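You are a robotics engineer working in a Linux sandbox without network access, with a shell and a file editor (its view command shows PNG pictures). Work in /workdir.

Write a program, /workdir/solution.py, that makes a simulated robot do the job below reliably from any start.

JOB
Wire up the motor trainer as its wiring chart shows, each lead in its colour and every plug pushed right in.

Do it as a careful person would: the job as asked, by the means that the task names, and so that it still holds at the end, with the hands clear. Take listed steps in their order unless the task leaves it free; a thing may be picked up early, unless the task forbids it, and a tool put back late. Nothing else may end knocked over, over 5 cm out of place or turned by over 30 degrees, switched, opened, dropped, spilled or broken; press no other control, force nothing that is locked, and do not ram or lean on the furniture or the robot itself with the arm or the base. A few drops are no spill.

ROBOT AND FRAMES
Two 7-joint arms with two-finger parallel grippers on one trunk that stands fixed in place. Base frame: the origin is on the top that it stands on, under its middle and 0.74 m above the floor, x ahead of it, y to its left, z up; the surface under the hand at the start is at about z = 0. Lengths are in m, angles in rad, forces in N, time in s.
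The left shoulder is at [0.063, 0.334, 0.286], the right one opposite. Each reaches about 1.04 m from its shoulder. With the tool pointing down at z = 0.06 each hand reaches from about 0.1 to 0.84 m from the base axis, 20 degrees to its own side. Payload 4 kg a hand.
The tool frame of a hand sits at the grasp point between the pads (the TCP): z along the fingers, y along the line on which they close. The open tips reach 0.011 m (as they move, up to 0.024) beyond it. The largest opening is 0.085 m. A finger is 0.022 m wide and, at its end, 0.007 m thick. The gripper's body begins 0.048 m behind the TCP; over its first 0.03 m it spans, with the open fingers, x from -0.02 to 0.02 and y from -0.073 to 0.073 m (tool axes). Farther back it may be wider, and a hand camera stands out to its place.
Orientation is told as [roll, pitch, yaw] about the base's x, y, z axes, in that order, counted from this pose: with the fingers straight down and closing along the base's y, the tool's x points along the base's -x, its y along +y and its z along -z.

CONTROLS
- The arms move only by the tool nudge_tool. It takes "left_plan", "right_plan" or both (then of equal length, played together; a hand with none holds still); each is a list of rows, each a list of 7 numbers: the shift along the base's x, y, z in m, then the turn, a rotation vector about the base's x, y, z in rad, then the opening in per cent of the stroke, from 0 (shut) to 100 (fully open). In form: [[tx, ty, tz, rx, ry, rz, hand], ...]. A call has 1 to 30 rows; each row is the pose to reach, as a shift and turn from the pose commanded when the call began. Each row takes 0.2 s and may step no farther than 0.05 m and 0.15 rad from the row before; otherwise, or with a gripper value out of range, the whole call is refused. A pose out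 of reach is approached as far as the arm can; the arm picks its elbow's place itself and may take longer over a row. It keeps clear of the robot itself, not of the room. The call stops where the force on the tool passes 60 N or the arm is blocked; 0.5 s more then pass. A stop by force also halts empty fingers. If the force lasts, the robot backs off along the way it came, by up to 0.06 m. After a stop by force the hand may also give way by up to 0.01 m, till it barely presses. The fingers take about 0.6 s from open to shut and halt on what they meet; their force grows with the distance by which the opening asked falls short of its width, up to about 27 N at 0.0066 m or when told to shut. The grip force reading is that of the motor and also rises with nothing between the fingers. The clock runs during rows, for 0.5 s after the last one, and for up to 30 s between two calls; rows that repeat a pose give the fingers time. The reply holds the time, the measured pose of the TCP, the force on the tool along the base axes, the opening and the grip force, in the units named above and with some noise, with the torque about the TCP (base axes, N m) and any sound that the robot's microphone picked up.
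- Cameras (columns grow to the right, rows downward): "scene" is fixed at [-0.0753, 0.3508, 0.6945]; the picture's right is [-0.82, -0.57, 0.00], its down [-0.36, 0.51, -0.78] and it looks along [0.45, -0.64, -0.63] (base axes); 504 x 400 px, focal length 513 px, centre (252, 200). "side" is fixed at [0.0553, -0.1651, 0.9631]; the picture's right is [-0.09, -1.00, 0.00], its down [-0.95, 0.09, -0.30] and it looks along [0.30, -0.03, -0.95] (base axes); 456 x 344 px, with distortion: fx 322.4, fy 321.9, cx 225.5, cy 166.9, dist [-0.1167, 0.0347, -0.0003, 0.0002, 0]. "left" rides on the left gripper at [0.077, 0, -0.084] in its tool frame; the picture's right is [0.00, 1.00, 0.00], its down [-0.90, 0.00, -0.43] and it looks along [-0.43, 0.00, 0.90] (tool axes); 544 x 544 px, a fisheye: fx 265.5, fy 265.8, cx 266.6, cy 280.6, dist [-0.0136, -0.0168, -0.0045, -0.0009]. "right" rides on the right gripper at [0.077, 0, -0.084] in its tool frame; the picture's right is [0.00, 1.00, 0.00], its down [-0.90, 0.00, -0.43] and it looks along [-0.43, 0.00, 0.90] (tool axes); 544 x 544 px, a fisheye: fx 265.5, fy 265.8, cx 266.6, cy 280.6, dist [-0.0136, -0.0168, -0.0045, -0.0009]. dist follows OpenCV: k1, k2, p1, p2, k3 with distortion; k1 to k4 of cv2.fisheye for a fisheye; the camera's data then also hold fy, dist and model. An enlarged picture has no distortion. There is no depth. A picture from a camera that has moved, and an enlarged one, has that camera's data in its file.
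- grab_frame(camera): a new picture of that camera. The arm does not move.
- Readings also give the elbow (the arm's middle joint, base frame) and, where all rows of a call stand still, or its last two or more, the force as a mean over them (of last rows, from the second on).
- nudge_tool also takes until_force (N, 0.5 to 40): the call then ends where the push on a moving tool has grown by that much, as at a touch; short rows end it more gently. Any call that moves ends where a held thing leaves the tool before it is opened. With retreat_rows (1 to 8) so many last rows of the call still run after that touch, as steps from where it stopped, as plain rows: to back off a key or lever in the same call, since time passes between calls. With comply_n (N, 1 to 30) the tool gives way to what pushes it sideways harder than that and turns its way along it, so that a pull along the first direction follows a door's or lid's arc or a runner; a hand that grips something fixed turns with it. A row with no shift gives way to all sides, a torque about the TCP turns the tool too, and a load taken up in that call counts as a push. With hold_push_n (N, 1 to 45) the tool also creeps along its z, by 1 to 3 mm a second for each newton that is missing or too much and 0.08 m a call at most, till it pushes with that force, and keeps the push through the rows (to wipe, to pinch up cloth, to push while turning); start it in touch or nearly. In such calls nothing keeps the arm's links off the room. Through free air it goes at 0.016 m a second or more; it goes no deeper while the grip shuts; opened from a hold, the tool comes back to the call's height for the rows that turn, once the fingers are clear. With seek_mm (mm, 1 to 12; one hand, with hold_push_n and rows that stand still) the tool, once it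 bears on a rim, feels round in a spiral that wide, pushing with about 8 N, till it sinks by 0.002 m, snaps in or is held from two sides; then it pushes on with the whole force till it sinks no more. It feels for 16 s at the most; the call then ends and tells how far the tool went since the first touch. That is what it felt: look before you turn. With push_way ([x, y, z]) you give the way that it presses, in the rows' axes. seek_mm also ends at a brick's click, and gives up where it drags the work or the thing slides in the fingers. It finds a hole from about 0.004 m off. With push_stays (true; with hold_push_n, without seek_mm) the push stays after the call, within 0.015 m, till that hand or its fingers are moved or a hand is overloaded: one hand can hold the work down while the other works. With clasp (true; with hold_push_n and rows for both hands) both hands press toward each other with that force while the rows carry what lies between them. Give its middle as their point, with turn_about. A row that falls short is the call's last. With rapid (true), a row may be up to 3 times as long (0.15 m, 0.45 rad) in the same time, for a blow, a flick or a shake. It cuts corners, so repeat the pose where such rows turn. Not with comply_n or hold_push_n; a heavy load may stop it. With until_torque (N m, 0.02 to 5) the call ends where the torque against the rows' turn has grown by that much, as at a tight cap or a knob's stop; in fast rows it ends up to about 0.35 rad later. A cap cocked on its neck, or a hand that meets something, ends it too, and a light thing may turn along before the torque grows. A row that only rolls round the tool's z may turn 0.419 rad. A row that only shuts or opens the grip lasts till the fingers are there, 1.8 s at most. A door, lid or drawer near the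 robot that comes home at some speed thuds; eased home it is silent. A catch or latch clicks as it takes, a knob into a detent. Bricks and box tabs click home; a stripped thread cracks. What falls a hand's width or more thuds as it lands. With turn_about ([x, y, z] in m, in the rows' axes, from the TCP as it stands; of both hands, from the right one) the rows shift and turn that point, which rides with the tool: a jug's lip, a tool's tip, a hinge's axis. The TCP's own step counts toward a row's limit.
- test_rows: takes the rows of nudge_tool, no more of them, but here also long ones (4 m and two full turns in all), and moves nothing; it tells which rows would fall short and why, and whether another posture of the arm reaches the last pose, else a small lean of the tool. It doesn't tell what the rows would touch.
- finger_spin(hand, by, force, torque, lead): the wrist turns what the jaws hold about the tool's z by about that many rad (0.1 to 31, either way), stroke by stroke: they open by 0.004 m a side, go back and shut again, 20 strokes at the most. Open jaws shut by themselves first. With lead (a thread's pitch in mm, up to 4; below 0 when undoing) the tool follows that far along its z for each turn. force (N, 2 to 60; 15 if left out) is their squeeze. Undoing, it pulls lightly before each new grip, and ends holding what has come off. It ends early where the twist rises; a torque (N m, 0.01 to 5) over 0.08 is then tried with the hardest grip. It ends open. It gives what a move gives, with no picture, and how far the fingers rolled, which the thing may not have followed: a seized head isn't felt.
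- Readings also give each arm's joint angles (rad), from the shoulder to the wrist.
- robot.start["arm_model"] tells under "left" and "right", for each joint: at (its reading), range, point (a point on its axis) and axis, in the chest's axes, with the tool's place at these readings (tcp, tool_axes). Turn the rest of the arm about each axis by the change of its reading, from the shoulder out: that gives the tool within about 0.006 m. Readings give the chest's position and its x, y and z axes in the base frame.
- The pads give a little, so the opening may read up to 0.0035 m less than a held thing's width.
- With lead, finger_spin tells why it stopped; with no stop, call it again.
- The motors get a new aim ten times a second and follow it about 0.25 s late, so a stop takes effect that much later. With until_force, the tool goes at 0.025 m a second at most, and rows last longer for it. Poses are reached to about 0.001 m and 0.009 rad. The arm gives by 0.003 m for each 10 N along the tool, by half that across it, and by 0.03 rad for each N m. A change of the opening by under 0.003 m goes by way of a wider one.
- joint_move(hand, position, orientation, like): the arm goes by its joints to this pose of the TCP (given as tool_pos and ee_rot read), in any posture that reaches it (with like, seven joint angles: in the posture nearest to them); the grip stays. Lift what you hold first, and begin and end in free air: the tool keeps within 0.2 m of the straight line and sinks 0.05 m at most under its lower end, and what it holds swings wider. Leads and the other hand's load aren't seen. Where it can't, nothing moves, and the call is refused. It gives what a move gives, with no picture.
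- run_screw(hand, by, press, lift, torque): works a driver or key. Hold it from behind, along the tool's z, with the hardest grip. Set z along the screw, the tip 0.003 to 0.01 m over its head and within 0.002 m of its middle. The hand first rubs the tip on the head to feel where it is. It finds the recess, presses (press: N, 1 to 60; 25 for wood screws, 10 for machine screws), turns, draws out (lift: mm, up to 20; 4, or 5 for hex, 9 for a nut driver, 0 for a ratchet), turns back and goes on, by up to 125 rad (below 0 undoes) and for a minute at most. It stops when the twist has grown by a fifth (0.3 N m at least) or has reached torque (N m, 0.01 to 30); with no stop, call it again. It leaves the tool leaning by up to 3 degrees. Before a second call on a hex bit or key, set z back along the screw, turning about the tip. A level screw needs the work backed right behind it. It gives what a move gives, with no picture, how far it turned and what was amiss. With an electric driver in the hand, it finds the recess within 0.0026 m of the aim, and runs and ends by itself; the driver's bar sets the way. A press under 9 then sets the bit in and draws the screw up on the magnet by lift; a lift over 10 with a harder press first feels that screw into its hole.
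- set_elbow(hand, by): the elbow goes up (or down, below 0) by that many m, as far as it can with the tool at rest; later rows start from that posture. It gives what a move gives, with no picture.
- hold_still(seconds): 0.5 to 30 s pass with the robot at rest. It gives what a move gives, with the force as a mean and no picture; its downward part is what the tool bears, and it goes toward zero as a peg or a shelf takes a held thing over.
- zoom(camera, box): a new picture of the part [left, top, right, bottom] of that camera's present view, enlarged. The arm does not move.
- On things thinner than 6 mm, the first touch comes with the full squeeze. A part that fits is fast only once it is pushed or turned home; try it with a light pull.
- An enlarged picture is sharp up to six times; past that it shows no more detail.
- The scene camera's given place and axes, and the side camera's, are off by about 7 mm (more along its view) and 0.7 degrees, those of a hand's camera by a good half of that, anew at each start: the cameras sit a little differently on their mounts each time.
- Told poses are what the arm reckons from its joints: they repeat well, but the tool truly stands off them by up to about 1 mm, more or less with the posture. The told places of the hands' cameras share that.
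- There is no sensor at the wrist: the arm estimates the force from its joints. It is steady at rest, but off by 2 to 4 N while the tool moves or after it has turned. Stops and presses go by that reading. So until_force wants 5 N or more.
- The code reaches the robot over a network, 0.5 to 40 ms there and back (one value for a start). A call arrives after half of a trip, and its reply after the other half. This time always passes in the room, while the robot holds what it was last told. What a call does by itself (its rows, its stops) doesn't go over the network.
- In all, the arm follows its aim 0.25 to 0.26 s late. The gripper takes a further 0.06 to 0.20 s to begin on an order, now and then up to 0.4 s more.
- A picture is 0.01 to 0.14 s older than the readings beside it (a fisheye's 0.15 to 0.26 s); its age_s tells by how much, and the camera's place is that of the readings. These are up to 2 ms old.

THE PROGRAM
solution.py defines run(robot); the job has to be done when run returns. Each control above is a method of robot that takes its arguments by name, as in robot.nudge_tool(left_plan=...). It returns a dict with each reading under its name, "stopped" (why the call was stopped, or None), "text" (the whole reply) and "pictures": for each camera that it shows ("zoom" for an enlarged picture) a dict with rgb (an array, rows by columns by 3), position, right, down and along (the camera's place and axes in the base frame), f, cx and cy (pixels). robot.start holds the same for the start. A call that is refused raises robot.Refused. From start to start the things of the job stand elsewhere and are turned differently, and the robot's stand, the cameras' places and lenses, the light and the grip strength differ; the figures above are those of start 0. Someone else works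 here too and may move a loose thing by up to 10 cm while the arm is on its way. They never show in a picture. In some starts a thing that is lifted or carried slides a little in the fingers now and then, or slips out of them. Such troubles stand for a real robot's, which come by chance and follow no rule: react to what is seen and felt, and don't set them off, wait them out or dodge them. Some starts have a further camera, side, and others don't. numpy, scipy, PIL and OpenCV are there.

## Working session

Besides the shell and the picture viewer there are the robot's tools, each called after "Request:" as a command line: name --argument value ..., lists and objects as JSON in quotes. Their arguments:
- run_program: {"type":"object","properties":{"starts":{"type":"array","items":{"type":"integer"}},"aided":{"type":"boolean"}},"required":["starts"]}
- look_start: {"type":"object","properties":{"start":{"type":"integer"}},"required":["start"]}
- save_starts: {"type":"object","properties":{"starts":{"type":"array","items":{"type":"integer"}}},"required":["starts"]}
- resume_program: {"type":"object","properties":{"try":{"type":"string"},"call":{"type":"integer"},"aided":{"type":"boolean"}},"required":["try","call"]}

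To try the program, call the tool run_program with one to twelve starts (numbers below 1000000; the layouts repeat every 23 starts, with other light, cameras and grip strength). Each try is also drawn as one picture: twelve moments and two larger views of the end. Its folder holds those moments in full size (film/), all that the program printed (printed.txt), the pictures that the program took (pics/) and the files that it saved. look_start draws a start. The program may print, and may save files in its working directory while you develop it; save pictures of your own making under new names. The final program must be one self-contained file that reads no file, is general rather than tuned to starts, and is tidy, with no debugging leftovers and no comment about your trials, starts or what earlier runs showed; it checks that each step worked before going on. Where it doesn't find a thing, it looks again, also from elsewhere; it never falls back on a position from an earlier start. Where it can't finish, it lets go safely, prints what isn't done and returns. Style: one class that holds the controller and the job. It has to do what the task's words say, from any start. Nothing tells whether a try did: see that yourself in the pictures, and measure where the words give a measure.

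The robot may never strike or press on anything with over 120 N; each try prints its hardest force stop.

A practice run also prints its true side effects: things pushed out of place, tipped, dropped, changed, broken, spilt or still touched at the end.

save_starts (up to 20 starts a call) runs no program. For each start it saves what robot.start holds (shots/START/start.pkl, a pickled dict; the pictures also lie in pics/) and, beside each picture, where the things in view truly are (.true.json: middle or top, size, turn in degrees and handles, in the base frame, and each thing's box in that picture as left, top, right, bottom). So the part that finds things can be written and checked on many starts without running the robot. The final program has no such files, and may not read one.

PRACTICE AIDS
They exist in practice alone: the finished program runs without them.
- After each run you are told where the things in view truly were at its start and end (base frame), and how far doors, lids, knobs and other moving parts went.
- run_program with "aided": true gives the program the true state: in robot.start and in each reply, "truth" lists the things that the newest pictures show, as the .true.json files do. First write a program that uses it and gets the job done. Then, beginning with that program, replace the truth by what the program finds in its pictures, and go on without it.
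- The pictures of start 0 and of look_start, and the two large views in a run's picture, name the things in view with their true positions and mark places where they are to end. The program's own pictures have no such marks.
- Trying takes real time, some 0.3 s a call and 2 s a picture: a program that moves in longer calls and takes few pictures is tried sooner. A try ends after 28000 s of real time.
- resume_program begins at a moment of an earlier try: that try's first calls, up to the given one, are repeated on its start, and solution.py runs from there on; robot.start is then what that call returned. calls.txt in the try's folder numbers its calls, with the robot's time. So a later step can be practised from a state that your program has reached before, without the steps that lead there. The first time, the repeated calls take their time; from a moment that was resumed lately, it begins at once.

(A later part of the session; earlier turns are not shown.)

Request:
run_program --starts '[9,10,11,12,13,16]' --aided true

```text
start 9: the program ran to its end; ended at 337 s after 234 calls; force stops 0; side effects: none; picture: runs/013_start9/film.png
truly, at the start (base frame, m): black lead middle [0.152, 0.036, 0.004]; black plug middle [0.249, 0.062, 0.006], turned -89.0 degrees; black plug middle [0.25, 0.008, 0.006], turned -91.0 degrees; red lead middle [0.225, 0.016, 0.003]; red plug middle [0.324, 0.029, 0.006], turned -98.0 degrees; red plug middle [0.317, -0.025, 0.006], turned -98.0 degrees; blue lead middle [0.229, -0.071, 0.003]; blue plug middle [0.329, -0.061, 0.006], turned -100.0 degrees; blue plug middle [0.32, -0.114, 0.006], turned -100.0 degrees; yellow lead middle [0.231, -0.196, 0.003]; yellow plug middle [0.329, -0.221, 0.006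], turned -120.0 degrees; yellow plug middle [0.302, -0.268, 0.006], turned -120.0 degrees; wiring chart middle [0.597, -0.095, 0.133], turned -90.0 degrees; training arm turntable middle [0.325, 0.284, 0.079], turned to 40.0 degrees (shut -60.0, open 60.0); blue upper arm middle [0.298, 0.317, 0.131], turned to 43.0 degrees (shut 30.0, open 120.0)
truly, at the end (base frame, m): black lead middle [0.288, -0.02, 0.022]; black plug middle [0.382, 0.025, 0.036], turned -90.0 degrees; black plug middle [0.382, -0.065, 0.036], turned -90.0 degrees; red lead middle [0.288, 0.015, 0.019]; red plug middle [0.382, 0.06, 0.036], turned -90.0 degrees; red plug middle [0.382, -0.03, 0.036], turned -90.0 degrees; blue lead middle [0.287, -0.168, 0.021]; blue plug middle [0.382, -0.14, 0.036], turned -90.0 degrees; blue plug middle [0.382, -0.195, 0.036], turned -90.0 degrees; yellow lead middle [0.291, -0.167, 0.019]; yellow plug middle [0.382, -0.105, 0.036], turned -90.0 degrees; yellow plug middle [0.382, -0.23, 0.036], turned -90.0 degrees
truly, parts that move: training arm turntable turns from -60 (shut) to 60 (open) degrees: 40 at the start, 40 to 40 on the way, 40 at the end; blue upper arm turns from 30 (shut) to 120 (open) degrees: 43 at the start, 43 to 43 on the way, 43 at the end; green forearm turns from -105 (shut) to 20 (open) degrees: -96 at the start, -96 to -96 on the way, -96 at the end; orange claw turns from -80 (shut) to 80 (open) degrees: 45 at the start, 45 to 45 on the way, 45 at the end
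all eight plugs are in | seeks 0 pops 0 refused 0

start 10: the program ran to its end; ended at 356 s after 238 calls; force stops 0; side effects: none; picture: runs/013_start10/film.png
truly, at the start (base frame, m): black lead middle [0.233, 0.003, 0.003]; black plug middle [0.334, -0.005, 0.006], turned -110.0 degrees; black plug middle [0.315, -0.056, 0.006], turned -110.0 degrees; red lead middle [0.189, -0.178, 0.003]; red plug middle [0.267, -0.115, 0.006], turned -66.0 degrees; red plug middle [0.288, -0.164, 0.006], turned -66.0 degrees; blue lead middle [0.251, -0.28, 0.003]; blue plug middle [0.344, -0.242, 0.006], turned -83.0 degrees; blue plug middle [0.35, -0.296, 0.006], turned -83.0 degrees; yellow lead middle [0.221, -0.404, 0.003]; yellow plug middle [0.304, -0.347, 0.006], turned -71.0 degrees; yellow plug middle [0.322, -0.398, 0.006], turned -71.0 degrees; wiring chart middle [0.594, -0.199, 0.133], turned -92.0 degrees; blue upper arm middle [0.298, 0.217, 0.131], turned to 43.0 degrees (shut 30.0, open 120.0); training arm turntable middle [0.325, 0.184, 0.079], turned to 40.0 degrees (shut -60.0, open 60.0); green forearm middle [0.267, 0.254, 0.163], turned to -96.0 degrees (shut -105.0, open 20.0)
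truly, at the end (base frame, m): black lead middle [0.298, -0.12, 0.022]; black plug middle [0.382, -0.165, 0.036], turned -90.0 degrees; black plug middle [0.382, -0.075, 0.036], turned -90.0 degrees; red lead middle [0.288, -0.085, 0.02]; red plug middle [0.382, -0.04, 0.036], turned -90.0 degrees; red plug middle [0.382, -0.13, 0.036], turned -90.0 degrees; blue lead middle [0.287, -0.267, 0.02]; blue plug middle [0.382, -0.24, 0.036], turned -90.0 degrees; blue plug middle [0.382, -0.295, 0.036], turned -90.0 degrees; yellow lead middle [0.29, -0.267, 0.022]; yellow plug middle [0.381, -0.205, 0.036], turned -90.0 degrees; yellow plug middle [0.382, -0.33, 0.036], turned -90.0 degrees
truly, parts that move: blue upper arm turns from 30 (shut) to 120 (open) degrees: 43 at the start, 43 to 43 on the way, 43 at the end; training arm turntable turns from -60 (shut) to 60 (open) degrees: 40 at the start, 40 to 40 on the way, 40 at the end; green forearm turns from -105 (shut) to 20 (open) degrees: -96 at the start, -96 to -96 on the way, -96 at the end; orange claw turns from -80 (shut) to 80 (open) degrees: 45 at the start, 45 to 45 on the way, 45 at the end
all eight plugs are in | seeks 0 pops 0 refused 0

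start 11: the program ran to its end; ended at 357 s after 233 calls; force stops 0; side effects: none; picture: runs/013_start11/film.png
truly, at the start (base frame, m): black lead middle [0.194, 0.117, 0.003]; black plug middle [0.29, 0.144, 0.006], turned -90.0 degrees; black plug middle [0.29, 0.09, 0.006], turned -90.0 degrees; red lead middle [0.187, -0.004, 0.003]; red plug middle [0.282, -0.036, 0.006], turned -124.0 degrees; red plug middle [0.252, -0.081, 0.006], turned -124.0 degrees; blue lead middle [0.155, -0.16, 0.003]; blue plug middle [0.254, -0.139, 0.006], turned -94.0 degrees; blue plug middle [0.25, -0.193, 0.006], turned -94.0 degrees; yellow lead middle [0.177, -0.35, 0.003]; yellow plug middle [0.248, -0.278, 0.006], turned -60.0 degrees; yellow plug middle [0.275, -0.325, 0.006], turned -60.0 degrees; wiring chart middle [0.547, -0.095, 0.133], turned -90.0 degrees; training arm turntable middle [0.275, 0.284, 0.079], turned to 40.0 degrees (shut -60.0, open 60.0)
truly, at the end (base frame, m): black lead middle [0.238, -0.02, 0.021]; black plug middle [0.332, 0.025, 0.036], turned -90.0 degrees; black plug middle [0.332, -0.065, 0.036], turned -90.0 degrees; red lead middle [0.238, 0.015, 0.02]; red plug middle [0.332, 0.06, 0.036], turned -90.0 degrees; red plug middle [0.332, -0.03, 0.036], turned -90.0 degrees; blue lead middle [0.237, -0.167, 0.02]; blue plug middle [0.332, -0.14, 0.036], turned -90.0 degrees; blue plug middle [0.332, -0.195, 0.036], turned -90.0 degrees; yellow lead middle [0.24, -0.167, 0.023]; yellow plug middle [0.332, -0.105, 0.036], turned -90.0 degrees; yellow plug middle [0.332, -0.23, 0.036], turned -90.0 degrees
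truly, parts that move: training arm turntable turns from -60 (shut) to 60 (open) degrees: 40 at the start, 40 to 40 on the way, 40 at the end; blue upper arm turns from 30 (shut) to 120 (open) degrees: 43 at the start, 43 to 43 on the way, 43 at the end; green forearm turns from -105 (shut) to 20 (open) degrees: -96 at the start, -96 to -96 on the way, -96 at the end; orange claw turns from -80 (shut) to 80 (open) degrees: 45 at the start, 45 to 45 on the way, 45 at the end
all eight plugs are in | seeks 0 pops 0 refused 0

start 12: the program ran to its end; ended at 372 s after 253 calls; force stops 0; side effects: none; picture: runs/013_start12/film.png
truly, at the start (base frame, m): black lead middle [0.251, 0.04, 0.003]; black plug middle [0.318, 0.115, 0.006], turned -57.0 degrees; black plug middle [0.347, 0.069, 0.006], turned -57.0 degrees; red lead middle [0.203, -0.014, 0.004]; red plug middle [0.298, 0.018, 0.006], turned -86.0 degrees; red plug middle [0.301, -0.036, 0.006], turned -87.0 degrees; blue lead middle [0.223, -0.085, 0.003]; blue plug middle [0.323, -0.094, 0.006], turned -111.0 degrees; blue plug middle [0.303, -0.145, 0.006], turned -111.0 degrees; yellow lead middle [0.19, -0.288, 0.003]; yellow plug middle [0.28, -0.244, 0.006], turned -79.0 degrees; yellow plug middle [0.29, -0.297, 0.006], turned -79.0 degrees; wiring chart middle [0.599, -0.099, 0.133], turned -90.0 degrees; blue upper arm middle [0.298, 0.317, 0.131], turned to 43.0 degrees (shut 30.0, open 120.0); training arm turntable middle [0.325, 0.284, 0.079], turned to 40.0 degrees (shut -60.0, open 60.0); green forearm middle [0.267, 0.354, 0.163], turned to -96.0 degrees (shut -105.0, open 20.0)
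truly, at the end (base frame, m): black lead middle [0.298, -0.02, 0.022]; black plug middle [0.382, -0.065, 0.036], turned -90.0 degrees; black plug middle [0.382, 0.025, 0.036], turned -90.0 degrees; red lead middle [0.288, 0.015, 0.02]; red plug middle [0.382, 0.06, 0.036], turned -90.0 degrees; red plug middle [0.382, -0.03, 0.036], turned -90.0 degrees; blue lead middle [0.287, -0.168, 0.02]; blue plug middle [0.382, -0.14, 0.036], turned -91.0 degrees; blue plug middle [0.382, -0.195, 0.036], turned -90.0 degrees; yellow lead middle [0.29, -0.167, 0.023]; yellow plug middle [0.382, -0.105, 0.036], turned -90.0 degrees; yellow plug middle [0.382, -0.23, 0.036], turned -90.0 degrees
truly, parts that move: blue upper arm turns from 30 (shut) to 120 (open) degrees: 43 at the start, 43 to 43 on the way, 43 at the end; training arm turntable turns from -60 (shut) to 60 (open) degrees: 40 at the start, 40 to 40 on the way, 40 at the end; green forearm turns from -105 (shut) to 20 (open) degrees: -96 at the start, -96 to -96 on the way, -96 at the end; orange claw turns from -80 (shut) to 80 (open) degrees: 45 at the start, 45 to 45 on the way, 45 at the end
setback: the fingers don't hold the black plug alone
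all eight plugs are in | seeks 0 pops 0 refused 0

start 13: the program ran to its end; ended at 461 s after 327 calls; force stops 0; side effects: none; picture: runs/013_start13/film.png
truly, at the start (base frame, m): black lead middle [0.188, 0.119, 0.003]; black plug middle [0.288, 0.129, 0.006], turned -100.0 degrees; black plug middle [0.279, 0.076, 0.006], turned -100.0 degrees; red lead middle [0.25, 0.041, 0.003]; red plug middle [0.349, 0.065, 0.006], turned -95.0 degrees; red plug middle [0.344, 0.012, 0.006], turned -95.0 degrees; blue lead middle [0.204, -0.106, 0.003]; blue plug middle [0.304, -0.098, 0.006], turned -101.0 degrees; blue plug middle [0.294, -0.151, 0.006], turned -101.0 degrees; yellow lead middle [0.209, -0.227, 0.003]; yellow plug middle [0.308, -0.21, 0.006], turned -96.0 degrees; yellow plug middle [0.302, -0.264, 0.006], turned -96.0 degrees; wiring chart middle [0.599, -0.086, 0.133], turned -89.0 degrees; training arm turntable middle [0.325, 0.284, 0.079], turned to 40.0 degrees (shut -60.0, open 60.0); blue upper arm middle [0.298, 0.318, 0.131], turned to 43.0 degrees (shut 30.0, open 120.0)
truly, at the end (base frame, m): black lead middle [0.288, -0.02, 0.021]; black plug middle [0.382, 0.025, 0.036], turned -90.0 degrees; black plug middle [0.382, -0.065, 0.036], turned -90.0 degrees; red lead middle [0.288, 0.01, 0.02]; red plug middle [0.382, 0.06, 0.036], turned -90.0 degrees; red plug middle [0.382, -0.03, 0.036], turned -90.0 degrees; blue lead middle [0.29, -0.179, 0.018]; blue plug middle [0.382, -0.14, 0.036], turned -90.0 degrees; blue plug middle [0.381, -0.195, 0.036], turned -90.0 degrees; yellow lead middle [0.292, -0.172, 0.022]; yellow plug middle [0.382, -0.105, 0.036], turned -90.0 degrees; yellow plug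 middle [0.382, -0.23, 0.036], turned -90.0 degrees
truly, parts that move: training arm turntable turns from -60 (shut) to 60 (open) degrees: 40 at the start, 40 to 40 on the way, 40 at the end; blue upper arm turns from 30 (shut) to 120 (open) degrees: 43 at the start, 43 to 43 on the way, 43 at the end; green forearm turns from -105 (shut) to 20 (open) degrees: -96 at the start, -96 to -96 on the way, -96 at the end
setback: the fingers met something beside the plug
setback: the fingers met something beside the plug
setback: the yellow plug didn't go into A
all eight plugs are in | seeks 1 pops 0 refused 0

start 16: the program ran to its end; ended at 370 s after 252 calls; force stops 0; side effects: none; picture: runs/013_start16/film.png
truly, at the start (base frame, m): black lead middle [0.211, 0.149, 0.003]; black plug middle [0.312, 0.138, 0.006], turned -112.0 degrees; black plug middle [0.292, 0.088, 0.006], turned -112.0 degrees; red lead middle [0.186, -0.008, 0.003]; red plug middle [0.284, 0.016, 0.006], turned -91.0 degrees; red plug middle [0.283, -0.038, 0.006], turned -91.0 degrees; blue lead middle [0.259, -0.102, 0.003]; blue plug middle [0.355, -0.133, 0.006], turned -123.0 degrees; blue plug middle [0.325, -0.178, 0.006], turned -123.0 degrees; yellow lead middle [0.134, -0.156, 0.003]; yellow plug middle [0.235, -0.157, 0.006], turned -106.0 degrees; yellow plug middle [0.22, -0.209, 0.006], turned -106.0 degrees; wiring chart middle [0.597, -0.095, 0.133], turned -90.0 degrees; blue upper arm middle [0.298, 0.317, 0.131], turned to 43.0 degrees (shut 30.0, open 120.0); training arm turntable middle [0.325, 0.284, 0.079], turned to 40.0 degrees (shut -60.0, open 60.0); green forearm middle [0.267, 0.354, 0.163], turned to -96.0 degrees (shut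 -105.0, open 20.0)
truly, at the end (base frame, m): black lead middle [0.288, -0.021, 0.022]; black plug middle [0.382, 0.025, 0.036], turned -89.0 degrees; black plug middle [0.382, -0.065, 0.036], turned -90.0 degrees; red lead middle [0.288, 0.015, 0.02]; red plug middle [0.382, 0.06, 0.036], turned -90.0 degrees; red plug middle [0.382, -0.03, 0.036], turned -90.0 degrees; blue lead middle [0.287, -0.167, 0.021]; blue plug middle [0.382, -0.14, 0.036], turned -90.0 degrees; blue plug middle [0.382, -0.195, 0.036], turned -90.0 degrees; yellow lead middle [0.291, -0.167, 0.019]; yellow plug middle [0.382, -0.105, 0.036], turned -91.0 degrees; yellow plug middle [0.382, -0.23, 0.036], turned -90.0 degrees
truly, parts that move: blue upper arm turns from 30 (shut) to 120 (open) degrees: 43 at the start, 43 to 43 on the way, 43 at the end; training arm turntable turns from -60 (shut) to 60 (open) degrees: 40 at the start, 40 to 40 on the way, 40 at the end; green forearm turns from -105 (shut) to 20 (open) degrees: -96 at the start, -96 to -96 on the way, -96 at the end
setback: the fingers don't hold the yellow plug alone
all eight plugs are in | seeks 0 pops 0 refused 0
```

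```bash
cd /workdir; grep -B22 -A26 setback runs/013_start12/log.txt | cut -c1-200; echo; grep -B22 -A26 setback runs/013_start16/log.txt | cut -c1-200
```

```text
   #130 zoom
   #131 zoom
   #132 zoom
  found red 1.3 [-74.0, 138.0] err [4.9, 1.2, -0.7] yaw 30.0/30.0 pitch -0.0/0 z [0.0, 0.015]
  found black 1.23 [-74.0, 212.0] err [5.6, 0.3, 0.3] yaw 30.0/33.0 pitch -0.0/0 z [0.0, 0.012]
  found black 1.18 [-46.0, 167.0] err [5.6, 1.4, 0.3] yaw 30.0/33.0 pitch -0.0/0 z [0.0, 0.012]
  found yellow 1.29 [-97.0, -198.0] err [3.8, 0.5, -0.7] yaw -67.5/-63.0 pitch -0.0/0 z [0.0, 0.014]
MOVE black [-46.0, 167.0] yaw 30 -> GND hind 1.17 cost 0.06 ('left', -0.004, 0.0, False, None) 0.4s
   #133 joint l t=212.3 [0.4262, 0.0727, 0.1651] [0.0, -0.002, 0.002] F [1.8, -2.5, 2.7] w 0.02  ('q', [0.496, 0.485, -0.166, 1.721, 0.096, 0.942, 2.442], [0.5, 0.49, -0.16, 1.72, 0.09, 0.95, 2.45]) 
   #134 nudge l t=213.2 [0.4261, 0.0722, 0.165] [0.002, -0.002, 0.0] F [0.8, -1.1, 0.7] w 0.02   
   #135 zoom
   #136 joint l t=215.2 [0.3743, 0.1453, 0.1416] [0.0, -0.004, 0.002] F [2.1, 1.5, -1.2] w 0.02  ('q', [0.414, 0.367, -0.148, 2.023, 0.08, 0.756, 2.531], [0.4, 0.37, -0.17, 2.02, 0.09, 0.76, 2.52]) 
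   #137 nudge l t=216.1 [0.3742, 0.145, 0.1412] [0.002, -0.002, 0.0] F [2.3, 1.7, 0.2] w 0.02   
   #138 zoom
  fit1 black score 0.99 [-48.9, 163.9, 5.9] err [1.8, 0.6, 0.2] yaw 33.0/33.0 pitch -1.5/0 z [0.0, 0.012]
  fit2 black score 0.90 [-49.1, 163.8, 5.9] err [1.6, 0.6, 0.2] yaw 33.0/33.0 pitch -0.0/0 z [0.0, 0.012]
  WAY 0.07 ('left', -0.004, 0.0, False, None) landing [0.0, 0.0]
   #139 joint l t=219.9 [0.3436, 0.0669, 0.1396] [0.003, -0.002, 0.574] F [3.2, 2.8, 2.4] w 0.02  ('q', [0.719, 0.407, -0.038, 1.955, 0.026, 0.782, 1.796], [0.73, 0.4, -0.02, 1.96, 0.01, 0.78, 1.81]) 
   #140 nudge l t=221.4 [0.3431, 0.0672, 0.0712] [0.002, -0.002, 0.574] F [2.0, 0.3, 0.8] w 0.02   
   #141 nudge l t=223.7 [0.3434, 0.0673, 0.0263] [0.002, -0.002, 0.574] F [-1.4, 1.9, 1.1] w 0.02 {'until_force': 6}  
   #142 nudge l t=229.4 [0.3433, 0.0673, 0.0262] [0.002, -0.002, 0.574] F [-1.1, 2.5, -1.3] w 0.0157   
   #143 nudge l t=230.5 [0.3433, 0.0673, 0.0262] [0.002, -0.002, 0.574] F [-1.1, 2.7, -1.1] w 0.02   
setback: the fingers don't hold the black plug alone
   #144 nudge l t=231.8 [0.3428, 0.0674, 0.1404] [0.0, -0.004, 0.574] F [-0.2, -0.1, -1.3] w 0.0195   
   #145 joint l t=233.9 [0.321, -0.0946, 0.2353] [0.002, -0.002, 0.0] F [-0.2, -0.3, -2.0] w 0.0195  ('q', [0.845, 0.525, -0.283, 1.412, 0.152, 1.227, 1.998], [0.86, 0.52, -0.26, 1.41, 0.13, 1.22, 2.0
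   #146 nudge l t=234.8 [0.3212, -0.0941, 0.2352] [0.002, -0.002, 0.002] F [-0.5, 0.3, -1.6] w 0.0195   
   #147 zoom
   #148 zoom
   #149 zoom
  found red 1.29 [-71.0, 141.0] err [6.4, 1.0, 0.3] yaw 37.5/36.0 pitch -0.0/0 z [0.0, 0.012]
  found black 1.24 [-74.0, 212.0] err [5.6, 0.3, 0.3] yaw 30.0/33.0 pitch -0.0/0 z [0.0, 0.012]
  found black 1.17 [-46.0, 168.0] err [6.2, 0.5, 0.3] yaw 30.0/31.0 pitch -0.0/0 z [0.0, 0.012]
  found yellow 1.28 [-97.0, -198.0] err [3.8, 0.5, -0.7] yaw -67.5/-63.0 pitch -0.0/0 z [0.0, 0.014]
MOVE yellow [-97.0, -198.0] yaw -68 -> M2 hind 0.43 cost 0.90 ('left', -0.004, -0.15, False, None) 0.3s
   #150 joint l t=239.4 [0.3607, -0.249, 0.1649] [0.002, 0.0, 0.598] F [-0.7, 2.0, 0.0] w 0.0195  ('q', [1.107, 0.953, 0.049, 0.792, -0.04, 1.398, 1.471], [1.13, 0.95, 0.11, 0.79, -0.09, 1.4, 1.49]) 
   #151 nudge l t=240.3 [0.3609, -0.2489, 0.1655] [0.0, 0.0, 0.597] F [-2.2, 1.6, -0.3] w 0.0195   
   #152 zoom
   #153 joint l t=242.0 [0.2787, -0.2855, 0.1416] [0.0, -0.001, 0.597] F [-0.9, 1.5, 1.6] w 0.0195  ('q', [1.241, 0.97, 0.038, 0.833, -0.031, 1.339, 1.332], [1.24, 0.97, 0.05, 0.83, -0.04, 1.34, 1.34]
   #154 nudge l t=242.9 [0.279, -0.2855, 0.1418] [0.0, 0.0, 0.597] F [-0.2, 1.0, 0.5] w 0.0195   
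   #155 zoom
  fit1 yellow score 1.00 [-98.6, -193.7, 6.4] err [-0.7, 0.8, -0.3] yaw -63.1/-63.0 pitch 0.4/0 z [0.0, 0.014]
  fit2 yellow score 1.00 [-98.6, -193.7, 7.9] err [-0.7, 0.8, 1.3] yaw -63.2/-63.0 pitch -0.9/0 z [0.0, 0.014]
  WAY 0.80 ('left', -0.004, 0.0, False, None) landing [0.0, 0.0]
   #156 joint l t=248.9 [0.2947, -0.2849, 0.1399] [-0.001, 0.004, -1.098] F [-4.6, 0.7, -2.5] w 0.0195  ('q', [1.047, 1.04, -0.487, 0.78, 0.421, 1.398, 2.852], [1.04, 1.04, -0.51, 0.79, 0.44, 1.39, 2.
   #157 nudge l t=250.4 [0.2947, -0.2844, 0.0716] [-0.002, 0.002, -1.106] F [-4.0, -0.6, -2.4] w 0.0195   
   #158 nudge l t=252.7 [0.2952, -0.2846, 0.0262] [-0.002, 0.002, -1.106] F [0.2, 0.2, 0.5] w 0.0195 {'until_force': 6}  
   #159 nudge l t=253.8 [0.2953, -0.2846, 0.0264] [-0.002, 0.002, -1.106] F [0.1, -0.2, 0.3] w 0.0125   
  exit [0.0, 0.0]
   #160 nudge l t=258.3 [0.3505, -0.2288, 0.0555] [0.0, 0.0, -0.002] F [2.4, 2.1, 1.8] w 0.0125   

   #197 joint l t=301.7 [0.3215, -0.0952, 0.2349] [0.0, 0.002, -0.003] F [1.5, -0.9, -0.1] w 0.02  ('q', [0.929, 0.515, -0.14, 1.414, 0.072, 1.218, 2.07], [0.94, 0.51, -0.12, 1.41, 0.06, 1.22, 2.07]) 
   #198 nudge l t=302.6 [0.3225, -0.096, 0.2345] [-0.002, 0.002, 0.005] F [1.3, -0.2, -0.5] w 0.02   
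   #199 zoom
   #200 zoom
   #201 zoom
  found yellow 1.27 [-143.0, -61.0] err [-0.0, 1.5, -1.8] yaw 75.1/71.0 pitch -0.0/-2 z [-0.001, 0.017]
MOVE yellow [-143.0, -61.0] yaw 75 -> A hind 0.40 cost 0.16 ('left', -0.004, 0.0, False, None) 0.1s
   #202 joint l t=304.9 [0.3288, -0.1571, 0.1646] [0.002, 0.003, 0.005] F [0.2, 0.0, -0.8] w 0.02  ('q', [0.988, 0.71, -0.138, 1.299, 0.098, 1.141, 2.002], [1.0, 0.71, -0.13, 1.3, 0.09, 1.14, 2.01]) 
   #203 nudge l t=305.8 [0.3287, -0.1571, 0.1649] [-0.002, 0.002, 0.005] F [-0.6, -0.1, -1.0] w 0.02   
   #204 zoom
   #205 joint l t=307.6 [0.2449, -0.1274, 0.1417] [-0.002, 0.0, 0.005] F [1.3, -0.8, -1.4] w 0.02  ('q', [1.08, 0.607, -0.162, 1.587, 0.112, 0.955, 1.859], [1.09, 0.61, -0.15, 1.58, 0.1, 0.96, 1.87]) 
   #206 nudge l t=308.5 [0.2453, -0.1276, 0.1415] [-0.002, 0.002, 0.005] F [1.6, -0.4, -1.1] w 0.02   
   #207 zoom
  fit1 yellow score 1.00 [-141.9, -61.1, 6.6] err [0.7, -0.1, -1.2] yaw 71.2/71.0 pitch 0.8/-2 z [-0.001, 0.017]
  fit2 yellow score 1.00 [-141.9, -61.0, 9.1] err [0.9, -0.1, 1.3] yaw 71.2/71.0 pitch -1.6/-2 z [-0.001, 0.017]
  WAY 0.32 ('left', -0.004, 0.0, False, None) landing [-44.0, -0.0]
   #208 joint l t=313.0 [0.2524, -0.1597, 0.1402] [0.004, -0.003, 1.238] F [-0.8, -1.5, -1.9] w 0.02  ('q', [1.271, 0.667, 0.129, 1.464, -0.094, 1.021, 0.785], [1.29, 0.67, 0.17, 1.47, -0.12, 1.02, 0.
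   #209 nudge l t=314.7 [0.2381, -0.2019, 0.073] [0.002, -0.002, 1.246] F [0.7, -1.5, -3.3] w 0.02   
   #210 nudge l t=317.0 [0.238, -0.2013, 0.0281] [0.003, -0.002, 1.246] F [0.2, 0.6, 1.5] w 0.02 {'until_force': 6}  
   #211 nudge l t=319.3 [0.2528, -0.1601, 0.029] [0.002, 0.0, 1.246] F [0.0, -1.3, -0.1] w 0.02 {'until_force': 9}  
   #212 nudge l t=320.6 [0.2529, -0.1601, 0.0279] [0.002, 0.0, 1.246] F [-0.3, -0.6, 0.0] w 0.006   
   #213 nudge l t=321.7 [0.2529, -0.1601, 0.0278] [0.002, 0.0, 1.246] F [-0.8, -0.6, -0.1] w 0.02   
setback: the fingers don't hold the yellow plug alone
   #214 nudge l t=323.0 [0.2527, -0.1596, 0.1404] [0.002, 0.0, 1.246] F [-0.2, -2.4, -0.3] w 0.02   
   #215 joint l t=327.4 [0.3218, -0.0962, 0.235] [-0.002, 0.0, -0.001] F [-0.8, 0.4, 2.0] w 0.02  ('q', [0.885, 0.52, -0.213, 1.412, 0.112, 1.218, 2.033], [0.89, 0.52, -0.21, 1.41, 0.11, 1.22, 2.03]) 
   #216 nudge l t=328.3 [0.3217, -0.0962, 0.2348] [-0.002, 0.0, -0.001] F [-0.7, 0.8, 1.7] w 0.02   
   #217 zoom
   #218 zoom
   #219 zoom
  found yellow 1.12 [-130.0, -33.0] err [1.2, -0.9, -0.8] yaw 67.6/69.0 pitch -0.0/0 z [0.0, 0.014]
MOVE yellow [-130.0, -33.0] yaw 68 -> A hind 0.35 cost 0.13 ('left', -0.004, 0.0, False, None) 0.1s
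   #220 joint l t=330.4 [0.3421, -0.1287, 0.1649] [0.0, 0.0, -0.001] F [-1.4, 1.4, 0.7] w 0.02  ('q', [0.899, 0.675, -0.206, 1.377, 0.143, 1.105, 2.016], [0.91, 0.67, -0.19, 1.38, 0.14, 1.1, 2.02]) 
   #221 nudge l t=331.3 [0.3421, -0.1285, 0.1647] [-0.002, 0.0, -0.001] F [-1.3, 1.4, 0.9] w 0.02   
   #222 zoom
   #223 joint l t=333.1 [0.2564, -0.0976, 0.1406] [-0.004, -0.002, -0.001] F [-0.4, -0.3, 1.4] w 0.02  ('q', [0.986, 0.571, -0.23, 1.672, 0.157, 0.913, 1.866], [0.99, 0.57, -0.21, 1.67, 0.15, 0.92, 1.
   #224 nudge l t=334.0 [0.2569, -0.0975, 0.1405] [-0.002, 0.0, -0.001] F [-0.4, -1.1, 1.6] w 0.02   
   #225 zoom
  fit1 yellow score 0.91 [-130.6, -33.5, 5.8] err [0.5, -0.5, -1.1] yaw 69.6/69.0 pitch -0.3/0 z [0.0, 0.014]
  fit2 yellow score 0.82 [-130.5, -33.5, 9.0] err [0.7, -0.6, 2.2] yaw 69.5/69.0 pitch -3.0/0 z [0.0, 0.014]
  WAY 0.60 ('left', -0.004, 0.0, False, None) landing [18.0, -0.0]
   #226 joint l t=338.7 [0.2633, -0.1323, 0.1392] [0.002, -0.002, 1.215] F [-0.1, -0.3, -0.3] w 0.02  ('q', [1.192, 0.625, 0.063, 1.548, -0.045, 0.972, 0.812], [1.21, 0.62, 0.1, 1.55, -0.07, 0.97, 0.8
   #227 nudge l t=340.2 [0.2697, -0.1154, 0.0731] [0.002, -0.002, 1.213] F [1.2, -1.6, 0.4] w 0.02   
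   #228 nudge l t=342.5 [0.2699, -0.1153, 0.0284] [0.004, -0.002, 1.215] F [-2.8, 0.0, 1.4] w 0.02 {'until_force': 6}  
   #229 nudge l t=343.8 [0.2632, -0.1323, 0.0287] [0.002, -0.002, 1.215] F [1.4, 1.9, -1.8] w 0.02 {'until_force': 9}  
   #230 nudge l t=344.9 [0.2632, -0.1323, 0.0286] [0.002, -0.002, 1.215] F [1.5, 1.8, -2.1] w 0.0128   
  exit [8.0, 4.0]
   #231 nudge l t=349.4 [0.3505, -0.1048, 0.0584] [0.0, -0.004, 0.003] F [1.3, 1.6, 0.8] w 0.0128   
   #232 nudge l t=350.5 [0.3505, -0.1047, 0.0588] [-0.001, -0.004, 0.005] F [1.3, 1.8, 0.7] w 0.0124   
   #233 zoom
```

```bash
cd /workdir && grep -v -e '  found' -e '  socket' -e '^   #' runs/013_start13/log.txt | cut -c1-170
```

```text
wall -0.447
coarse [394.0, -98.0, 0.0] 2.7755575615628914e-16
CAL right [396.0, -94.2, 0.3] 0.0001 [0.1, 0.3, -4.5, -7.1, 2.7, 10.2]
coarse [394.0, -98.0, 0.0] 2.7755575615628914e-16
CAL left [395.1, -96.4, -0.0] 0.0023 [-0.8, 0.3, -3.1, -8.2, 2.5, 3.4]
MOVE red [-52.0, 107.0] yaw -7 -> V+ hind 0.68 cost 0.05 ('left', -0.004, 0.0, False, None) 0.1s
  fit1 red score 1.00 [-52.0, 107.3, 6.1] err [1.0, -1.3, 0.1] yaw -5.1/-5.0 pitch -1.4/0 z [0.0, 0.012]
  fit2 red score 1.00 [-52.2, 107.4, 6.5] err [0.8, -1.3, 0.4] yaw -4.9/-5.0 pitch 0.3/0 z [0.0, 0.012]
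  WAY 0.03 ('left', -0.004, 0.0, False, None) landing [0.0, 0.0]
  exit [0.0, 0.0]
  held red score 0.73 err [0.7, -0.9, 0.1] yaw 0.0/0.0 pitch 0.1/0 z [0.03, 0.042]
  lineup hole [-0.0, 0.6, 0.6] grip [-3.6, 0.0, 20.1] -> [-3.6, -0.5, 19.9] turn [-0.0, 0.1, 0.2]
  depth 14.6
the red plug snapped into V+
MOVE red [-43.0, 164.0] yaw 23 -> 12V hind 0.61 cost 0.06 ('left', -0.004, 0.0, False, None) 0.1s
  fit1 red score 1.00 [-45.1, 160.5, 7.3] err [0.3, -0.5, 0.3] yaw 18.4/18.0 pitch -0.1/0 z [0.0, 0.014]
  fit2 red score 1.00 [-45.2, 160.5, 8.0] err [0.3, -0.5, 1.0] yaw 18.5/18.0 pitch -0.6/0 z [0.0, 0.014]
  WAY 0.05 ('left', -0.004, 0.0, False, None) landing [0.0, 0.0]
  exit [0.0, 0.0]
  held red score 0.75 err [0.8, -0.6, 0.0] yaw 0.5/0.0 pitch -0.3/0 z [0.03, 0.044]
  lineup hole [-0.0, 0.8, 0.8] grip [-4.0, -0.0, 19.3] -> [-3.6, -0.2, 18.8] turn [-0.0, -0.2, -0.1]
  depth 15.2
the red plug snapped into 12V
MOVE black [-115.0, 174.0] yaw -7 -> GND hind 1.07 cost 0.10 ('left', -0.004, 0.0, False, None) 0.1s
  fit1 black score 1.00 [-117.5, 171.7, 5.6] err [0.4, -1.4, -1.4] yaw -10.1/-10.0 pitch -0.0/0 z [0.001, 0.013]
  fit2 black score 0.99 [-117.3, 171.6, 8.4] err [0.6, -1.3, 1.3] yaw -10.0/-10.0 pitch 0.9/0 z [0.001, 0.013]
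  WAY 0.07 ('left', -0.004, 0.0, False, None) landing [0.0, 0.0]
  exit [0.0, 0.0]
  held black score 0.66 err [0.2, -0.9, -0.9] yaw 0.0/0.0 pitch -0.2/0 z [0.03, 0.043]
  lineup hole [-0.0, 0.6, 0.4] grip [-3.9, -0.0, 20.4] -> [-3.8, -0.4, 20.2] turn [-0.0, 0.0, 0.1]
  depth 14.6
the black plug snapped into GND
MOVE black [-98.0, 222.0] yaw 60 -> 0V hind 0.50 cost 0.18 ('left', -0.004, 0.0, False, None) 0.1s
  fit1 black score 1.00 [-100.8, 217.9, 6.7] err [-0.6, -1.1, -0.3] yaw 61.7/61.0 pitch -0.9/0 z [0.0, 0.014]
  fit2 black score 0.83 [-100.9, 217.8, 8.6] err [-0.6, -1.1, 1.6] yaw 61.6/61.0 pitch -1.3/0 z [0.0, 0.014]
  WAY 0.19 ('left', -0.004, 0.0, False, None) landing [0.0, 0.0]
  exit [0.0, 0.0]
  held black score 0.63 err [0.0, -1.3, -0.5] yaw 0.3/0.0 pitch 0.1/0 z [0.03, 0.043]
  lineup hole [-0.0, 0.6, 0.4] grip [-4.0, 0.0, 20.0] -> [-4.6, -0.6, 19.9] turn [-0.0, -0.0, -0.0]
  depth 14.0
the black plug snapped into 0V
MOVE blue [-103.0, -54.0] yaw -7 -> M1 hind 1.33 cost 0.26 ('left', -0.004, 0.0, False, None) 0.2s
  fit1 blue score 1.00 [-102.8, -55.1, 4.8] err [0.7, -1.1, -1.3] yaw -10.5/-11.0 pitch 0.1/0 z [0.0, 0.012]
  fit2 blue score 1.00 [-102.7, -55.2, 6.0] err [0.8, -1.1, 0.0] yaw -10.5/-11.0 pitch -0.5/0 z [0.0, 0.012]
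  WAY 0.24 ('left', -0.004, 0.0, False, None) landing [0.0, 0.0]
  exit [0.0, 0.0]
  held blue score 0.73 err [0.4, -0.6, -1.0] yaw -0.2/0.0 pitch -0.0/0 z [0.031, 0.043]
  lineup hole [-0.0, 0.7, 0.1] grip [-4.1, 0.0, 19.9] -> [-3.9, -0.2, 20.1] turn [-0.0, -0.1, 0.1]
  depth 14.5
the blue plug snapped into M1
MOVE blue [-80.0, 3.0] yaw 38 -> B hind 0.40 cost 0.12 ('left', -0.004, 0.0, False, None) 0.1s
  fit1 blue score 1.00 [-81.8, 2.0, 7.6] err [-0.9, -1.1, 0.6] yaw 36.5/36.0 pitch -0.2/0 z [0.0, 0.015]
  fit2 blue score 0.99 [-81.8, 2.0, 7.8] err [-0.9, -1.1, 0.8] yaw 36.5/36.0 pitch -0.3/0 z [0.0, 0.015]
  WAY 0.12 ('left', -0.004, 0.0, False, None) landing [0.0, 0.0]
  exit [0.0, 0.0]
  held blue score 0.70 err [0.4, -1.5, -1.1] yaw 0.7/1.0 pitch -0.5/0 z [0.029, 0.044]
  lineup hole [-0.0, 0.6, 0.1] grip [-4.3, 0.0, 19.5] -> [-4.6, -0.4, 19.1] turn [-0.0, -0.5, -0.3]
  depth 14.0
the blue plug snapped into B
MOVE yellow [-88.0, -115.0] yaw -7 -> A hind 0.81 cost 0.20 ('left', -0.004, 0.0, False, None) 0.1s
  fit1 yellow score 1.00 [-88.9, -114.5, 4.5] err [0.6, -1.3, -1.5] yaw -5.7/-6.0 pitch -0.4/0 z [0.0, 0.012]
  fit2 yellow score 0.81 [-89.0, -114.5, 6.9] err [0.5, -1.3, 0.9] yaw -5.6/-6.0 pitch 0.0/0 z [0.0, 0.012]
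  WAY 0.56 ('left', -0.004, 0.0, False, None) landing [36.0, -0.0]
setback: the fingers met something beside the plug
MOVE yellow [-92.0, -169.0] yaw -7 -> M2 hind 1.52 cost 0.43 ('left', -0.004, 0.0, False, None) 0.4s
  fit1 yellow score 1.00 [-95.2, -168.3, 4.8] err [0.4, -1.1, -1.2] yaw -5.4/-6.0 pitch -0.3/0 z [0.0, 0.012]
  fit2 yellow score 1.00 [-95.0, -168.3, 6.0] err [0.7, -1.1, -0.0] yaw -5.4/-6.0 pitch -0.1/0 z [0.0, 0.012]
  WAY 0.40 ('left', -0.004, 0.0, False, None) landing [0.0, 0.0]
  exit [0.0, 0.0]
  held yellow score 0.73 err [0.1, -0.7, -0.1] yaw 0.1/0.0 pitch -0.6/0 z [0.03, 0.042]
  lineup hole [-0.0, 0.5, 0.1] grip [-3.7, 0.0, 20.5] -> [-3.3, -0.4, 20.6] turn [-0.0, -0.5, -0.1]
  depth 14.8
the yellow plug snapped into M2
MOVE yellow [-43.0, -93.0] yaw 0 -> A hind 0.47 cost 0.55 ('left', -0.01, 0.0, False, None) 0.1s
  fit1 yellow score 0.80 [-45.2, -92.2, 5.7] err [0.2, -0.7, -1.3] yaw 1.1/1.0 pitch 0.1/0 z [0.0, 0.015]
  fit2 yellow score 0.77 [-45.0, -92.3, 7.2] err [0.3, -0.8, 0.1] yaw 0.9/1.0 pitch -0.3/0 z [0.0, 0.015]
  WAY 0.93 ('left', -0.01, 0.0, False, None) landing [0.0, 10.0]
setback: the fingers met something beside the plug
MOVE yellow [-41.0, -93.0] yaw 0 -> A hind 0.47 cost 1.73 ('right', -0.016, 0.0, False, None) 0.2s
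  fit1 yellow score 0.94 [-43.2, -90.7, 6.1] err [0.9, 1.1, -0.6] yaw 2.3/3.0 pitch -0.3/0 z [0.0, 0.015]
  fit2 yellow score 0.85 [-43.2, -90.5, 3.7] err [1.2, 1.4, -3.1] yaw 3.5/3.0 pitch 5.5/0 z [0.0, 0.015]
  WAY 1.53 ('right', -0.016, 0.0, False, None) landing [-0.0, 5.0]
  exit [0.0, 8.0]
  held yellow score 0.79 err [4.3, 1.6, -2.8] yaw 1.1/-1.0 pitch -2.8/-5 z [0.029, 0.049]
  lineup hole [-0.0, 0.6, 0.2] grip [-16.4, 0.0, 25.4] -> [-19.8, 1.5, 25.5] turn [-0.1, -2.7, -0.9]
  held yellow score 0.58 err [4.6, 1.4, -9.0] yaw -1.0/-2.0 pitch -7.0/-31 z [0.031, 0.069]
  held yellow score 0.57 err [4.1, 1.5, -8.8] yaw -1.4/-1.0 pitch -6.7/-24 z [0.033, 0.067]
  held yellow score 0.70 err [7.2, 1.1, -8.2] yaw -0.5/0.0 pitch -4.1/-18 z [0.035, 0.063]
  lineup hole [0.0, 0.0, 0.0] grip [-19.8, 1.5, 25.5] -> [-22.4, 0.9, 23.4] turn [-0.1, -16.3, 1.4]
  held yellow score 0.57 err [6.2, 1.0, -10.7] yaw -0.4/0.0 pitch -4.5/-28 z [0.029, 0.066]
  held yellow score 0.62 err [5.1, 0.8, -9.9] yaw -0.2/0.0 pitch -3.0/-25 z [0.031, 0.064]
  lineup hole [-0.0, 0.3, 0.1] grip [-22.4, 0.9, 23.4] -> [-19.6, 0.8, 23.0] turn [0.1, -6.4, -0.2]
setback: the yellow plug didn't go into A
MOVE yellow [-49.0, 6.0] yaw 15 -> A hind 0.33 cost 0.03 ('right', -0.004, 0.0, False, None) 0.0s
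  fit1 yellow score 0.99 [-51.7, 5.6, 7.7] err [1.5, 0.6, 1.0] yaw 14.8/15.0 pitch 1.5/0 z [-0.001, 0.015]
  fit2 yellow score 0.82 [-51.5, 5.7, 7.7] err [1.7, 0.6, 1.0] yaw 14.7/15.0 pitch -2.5/0 z [-0.001, 0.015]
  WAY 0.03 ('right', -0.004, 0.0, False, None) landing [0.0, 0.0]
  exit [0.0, 0.0]
  held yellow score 0.74 err [0.8, 1.4, 0.1] yaw 0.1/0.0 pitch -0.3/0 z [0.029, 0.045]
  lineup hole [-0.0, 0.5, 0.1] grip [-3.9, -0.0, 20.2] -> [-3.5, 0.8, 19.9] turn [-0.0, -0.4, -0.0]
  depth 14.2
the yellow plug snapped into A
all eight plugs are in
```

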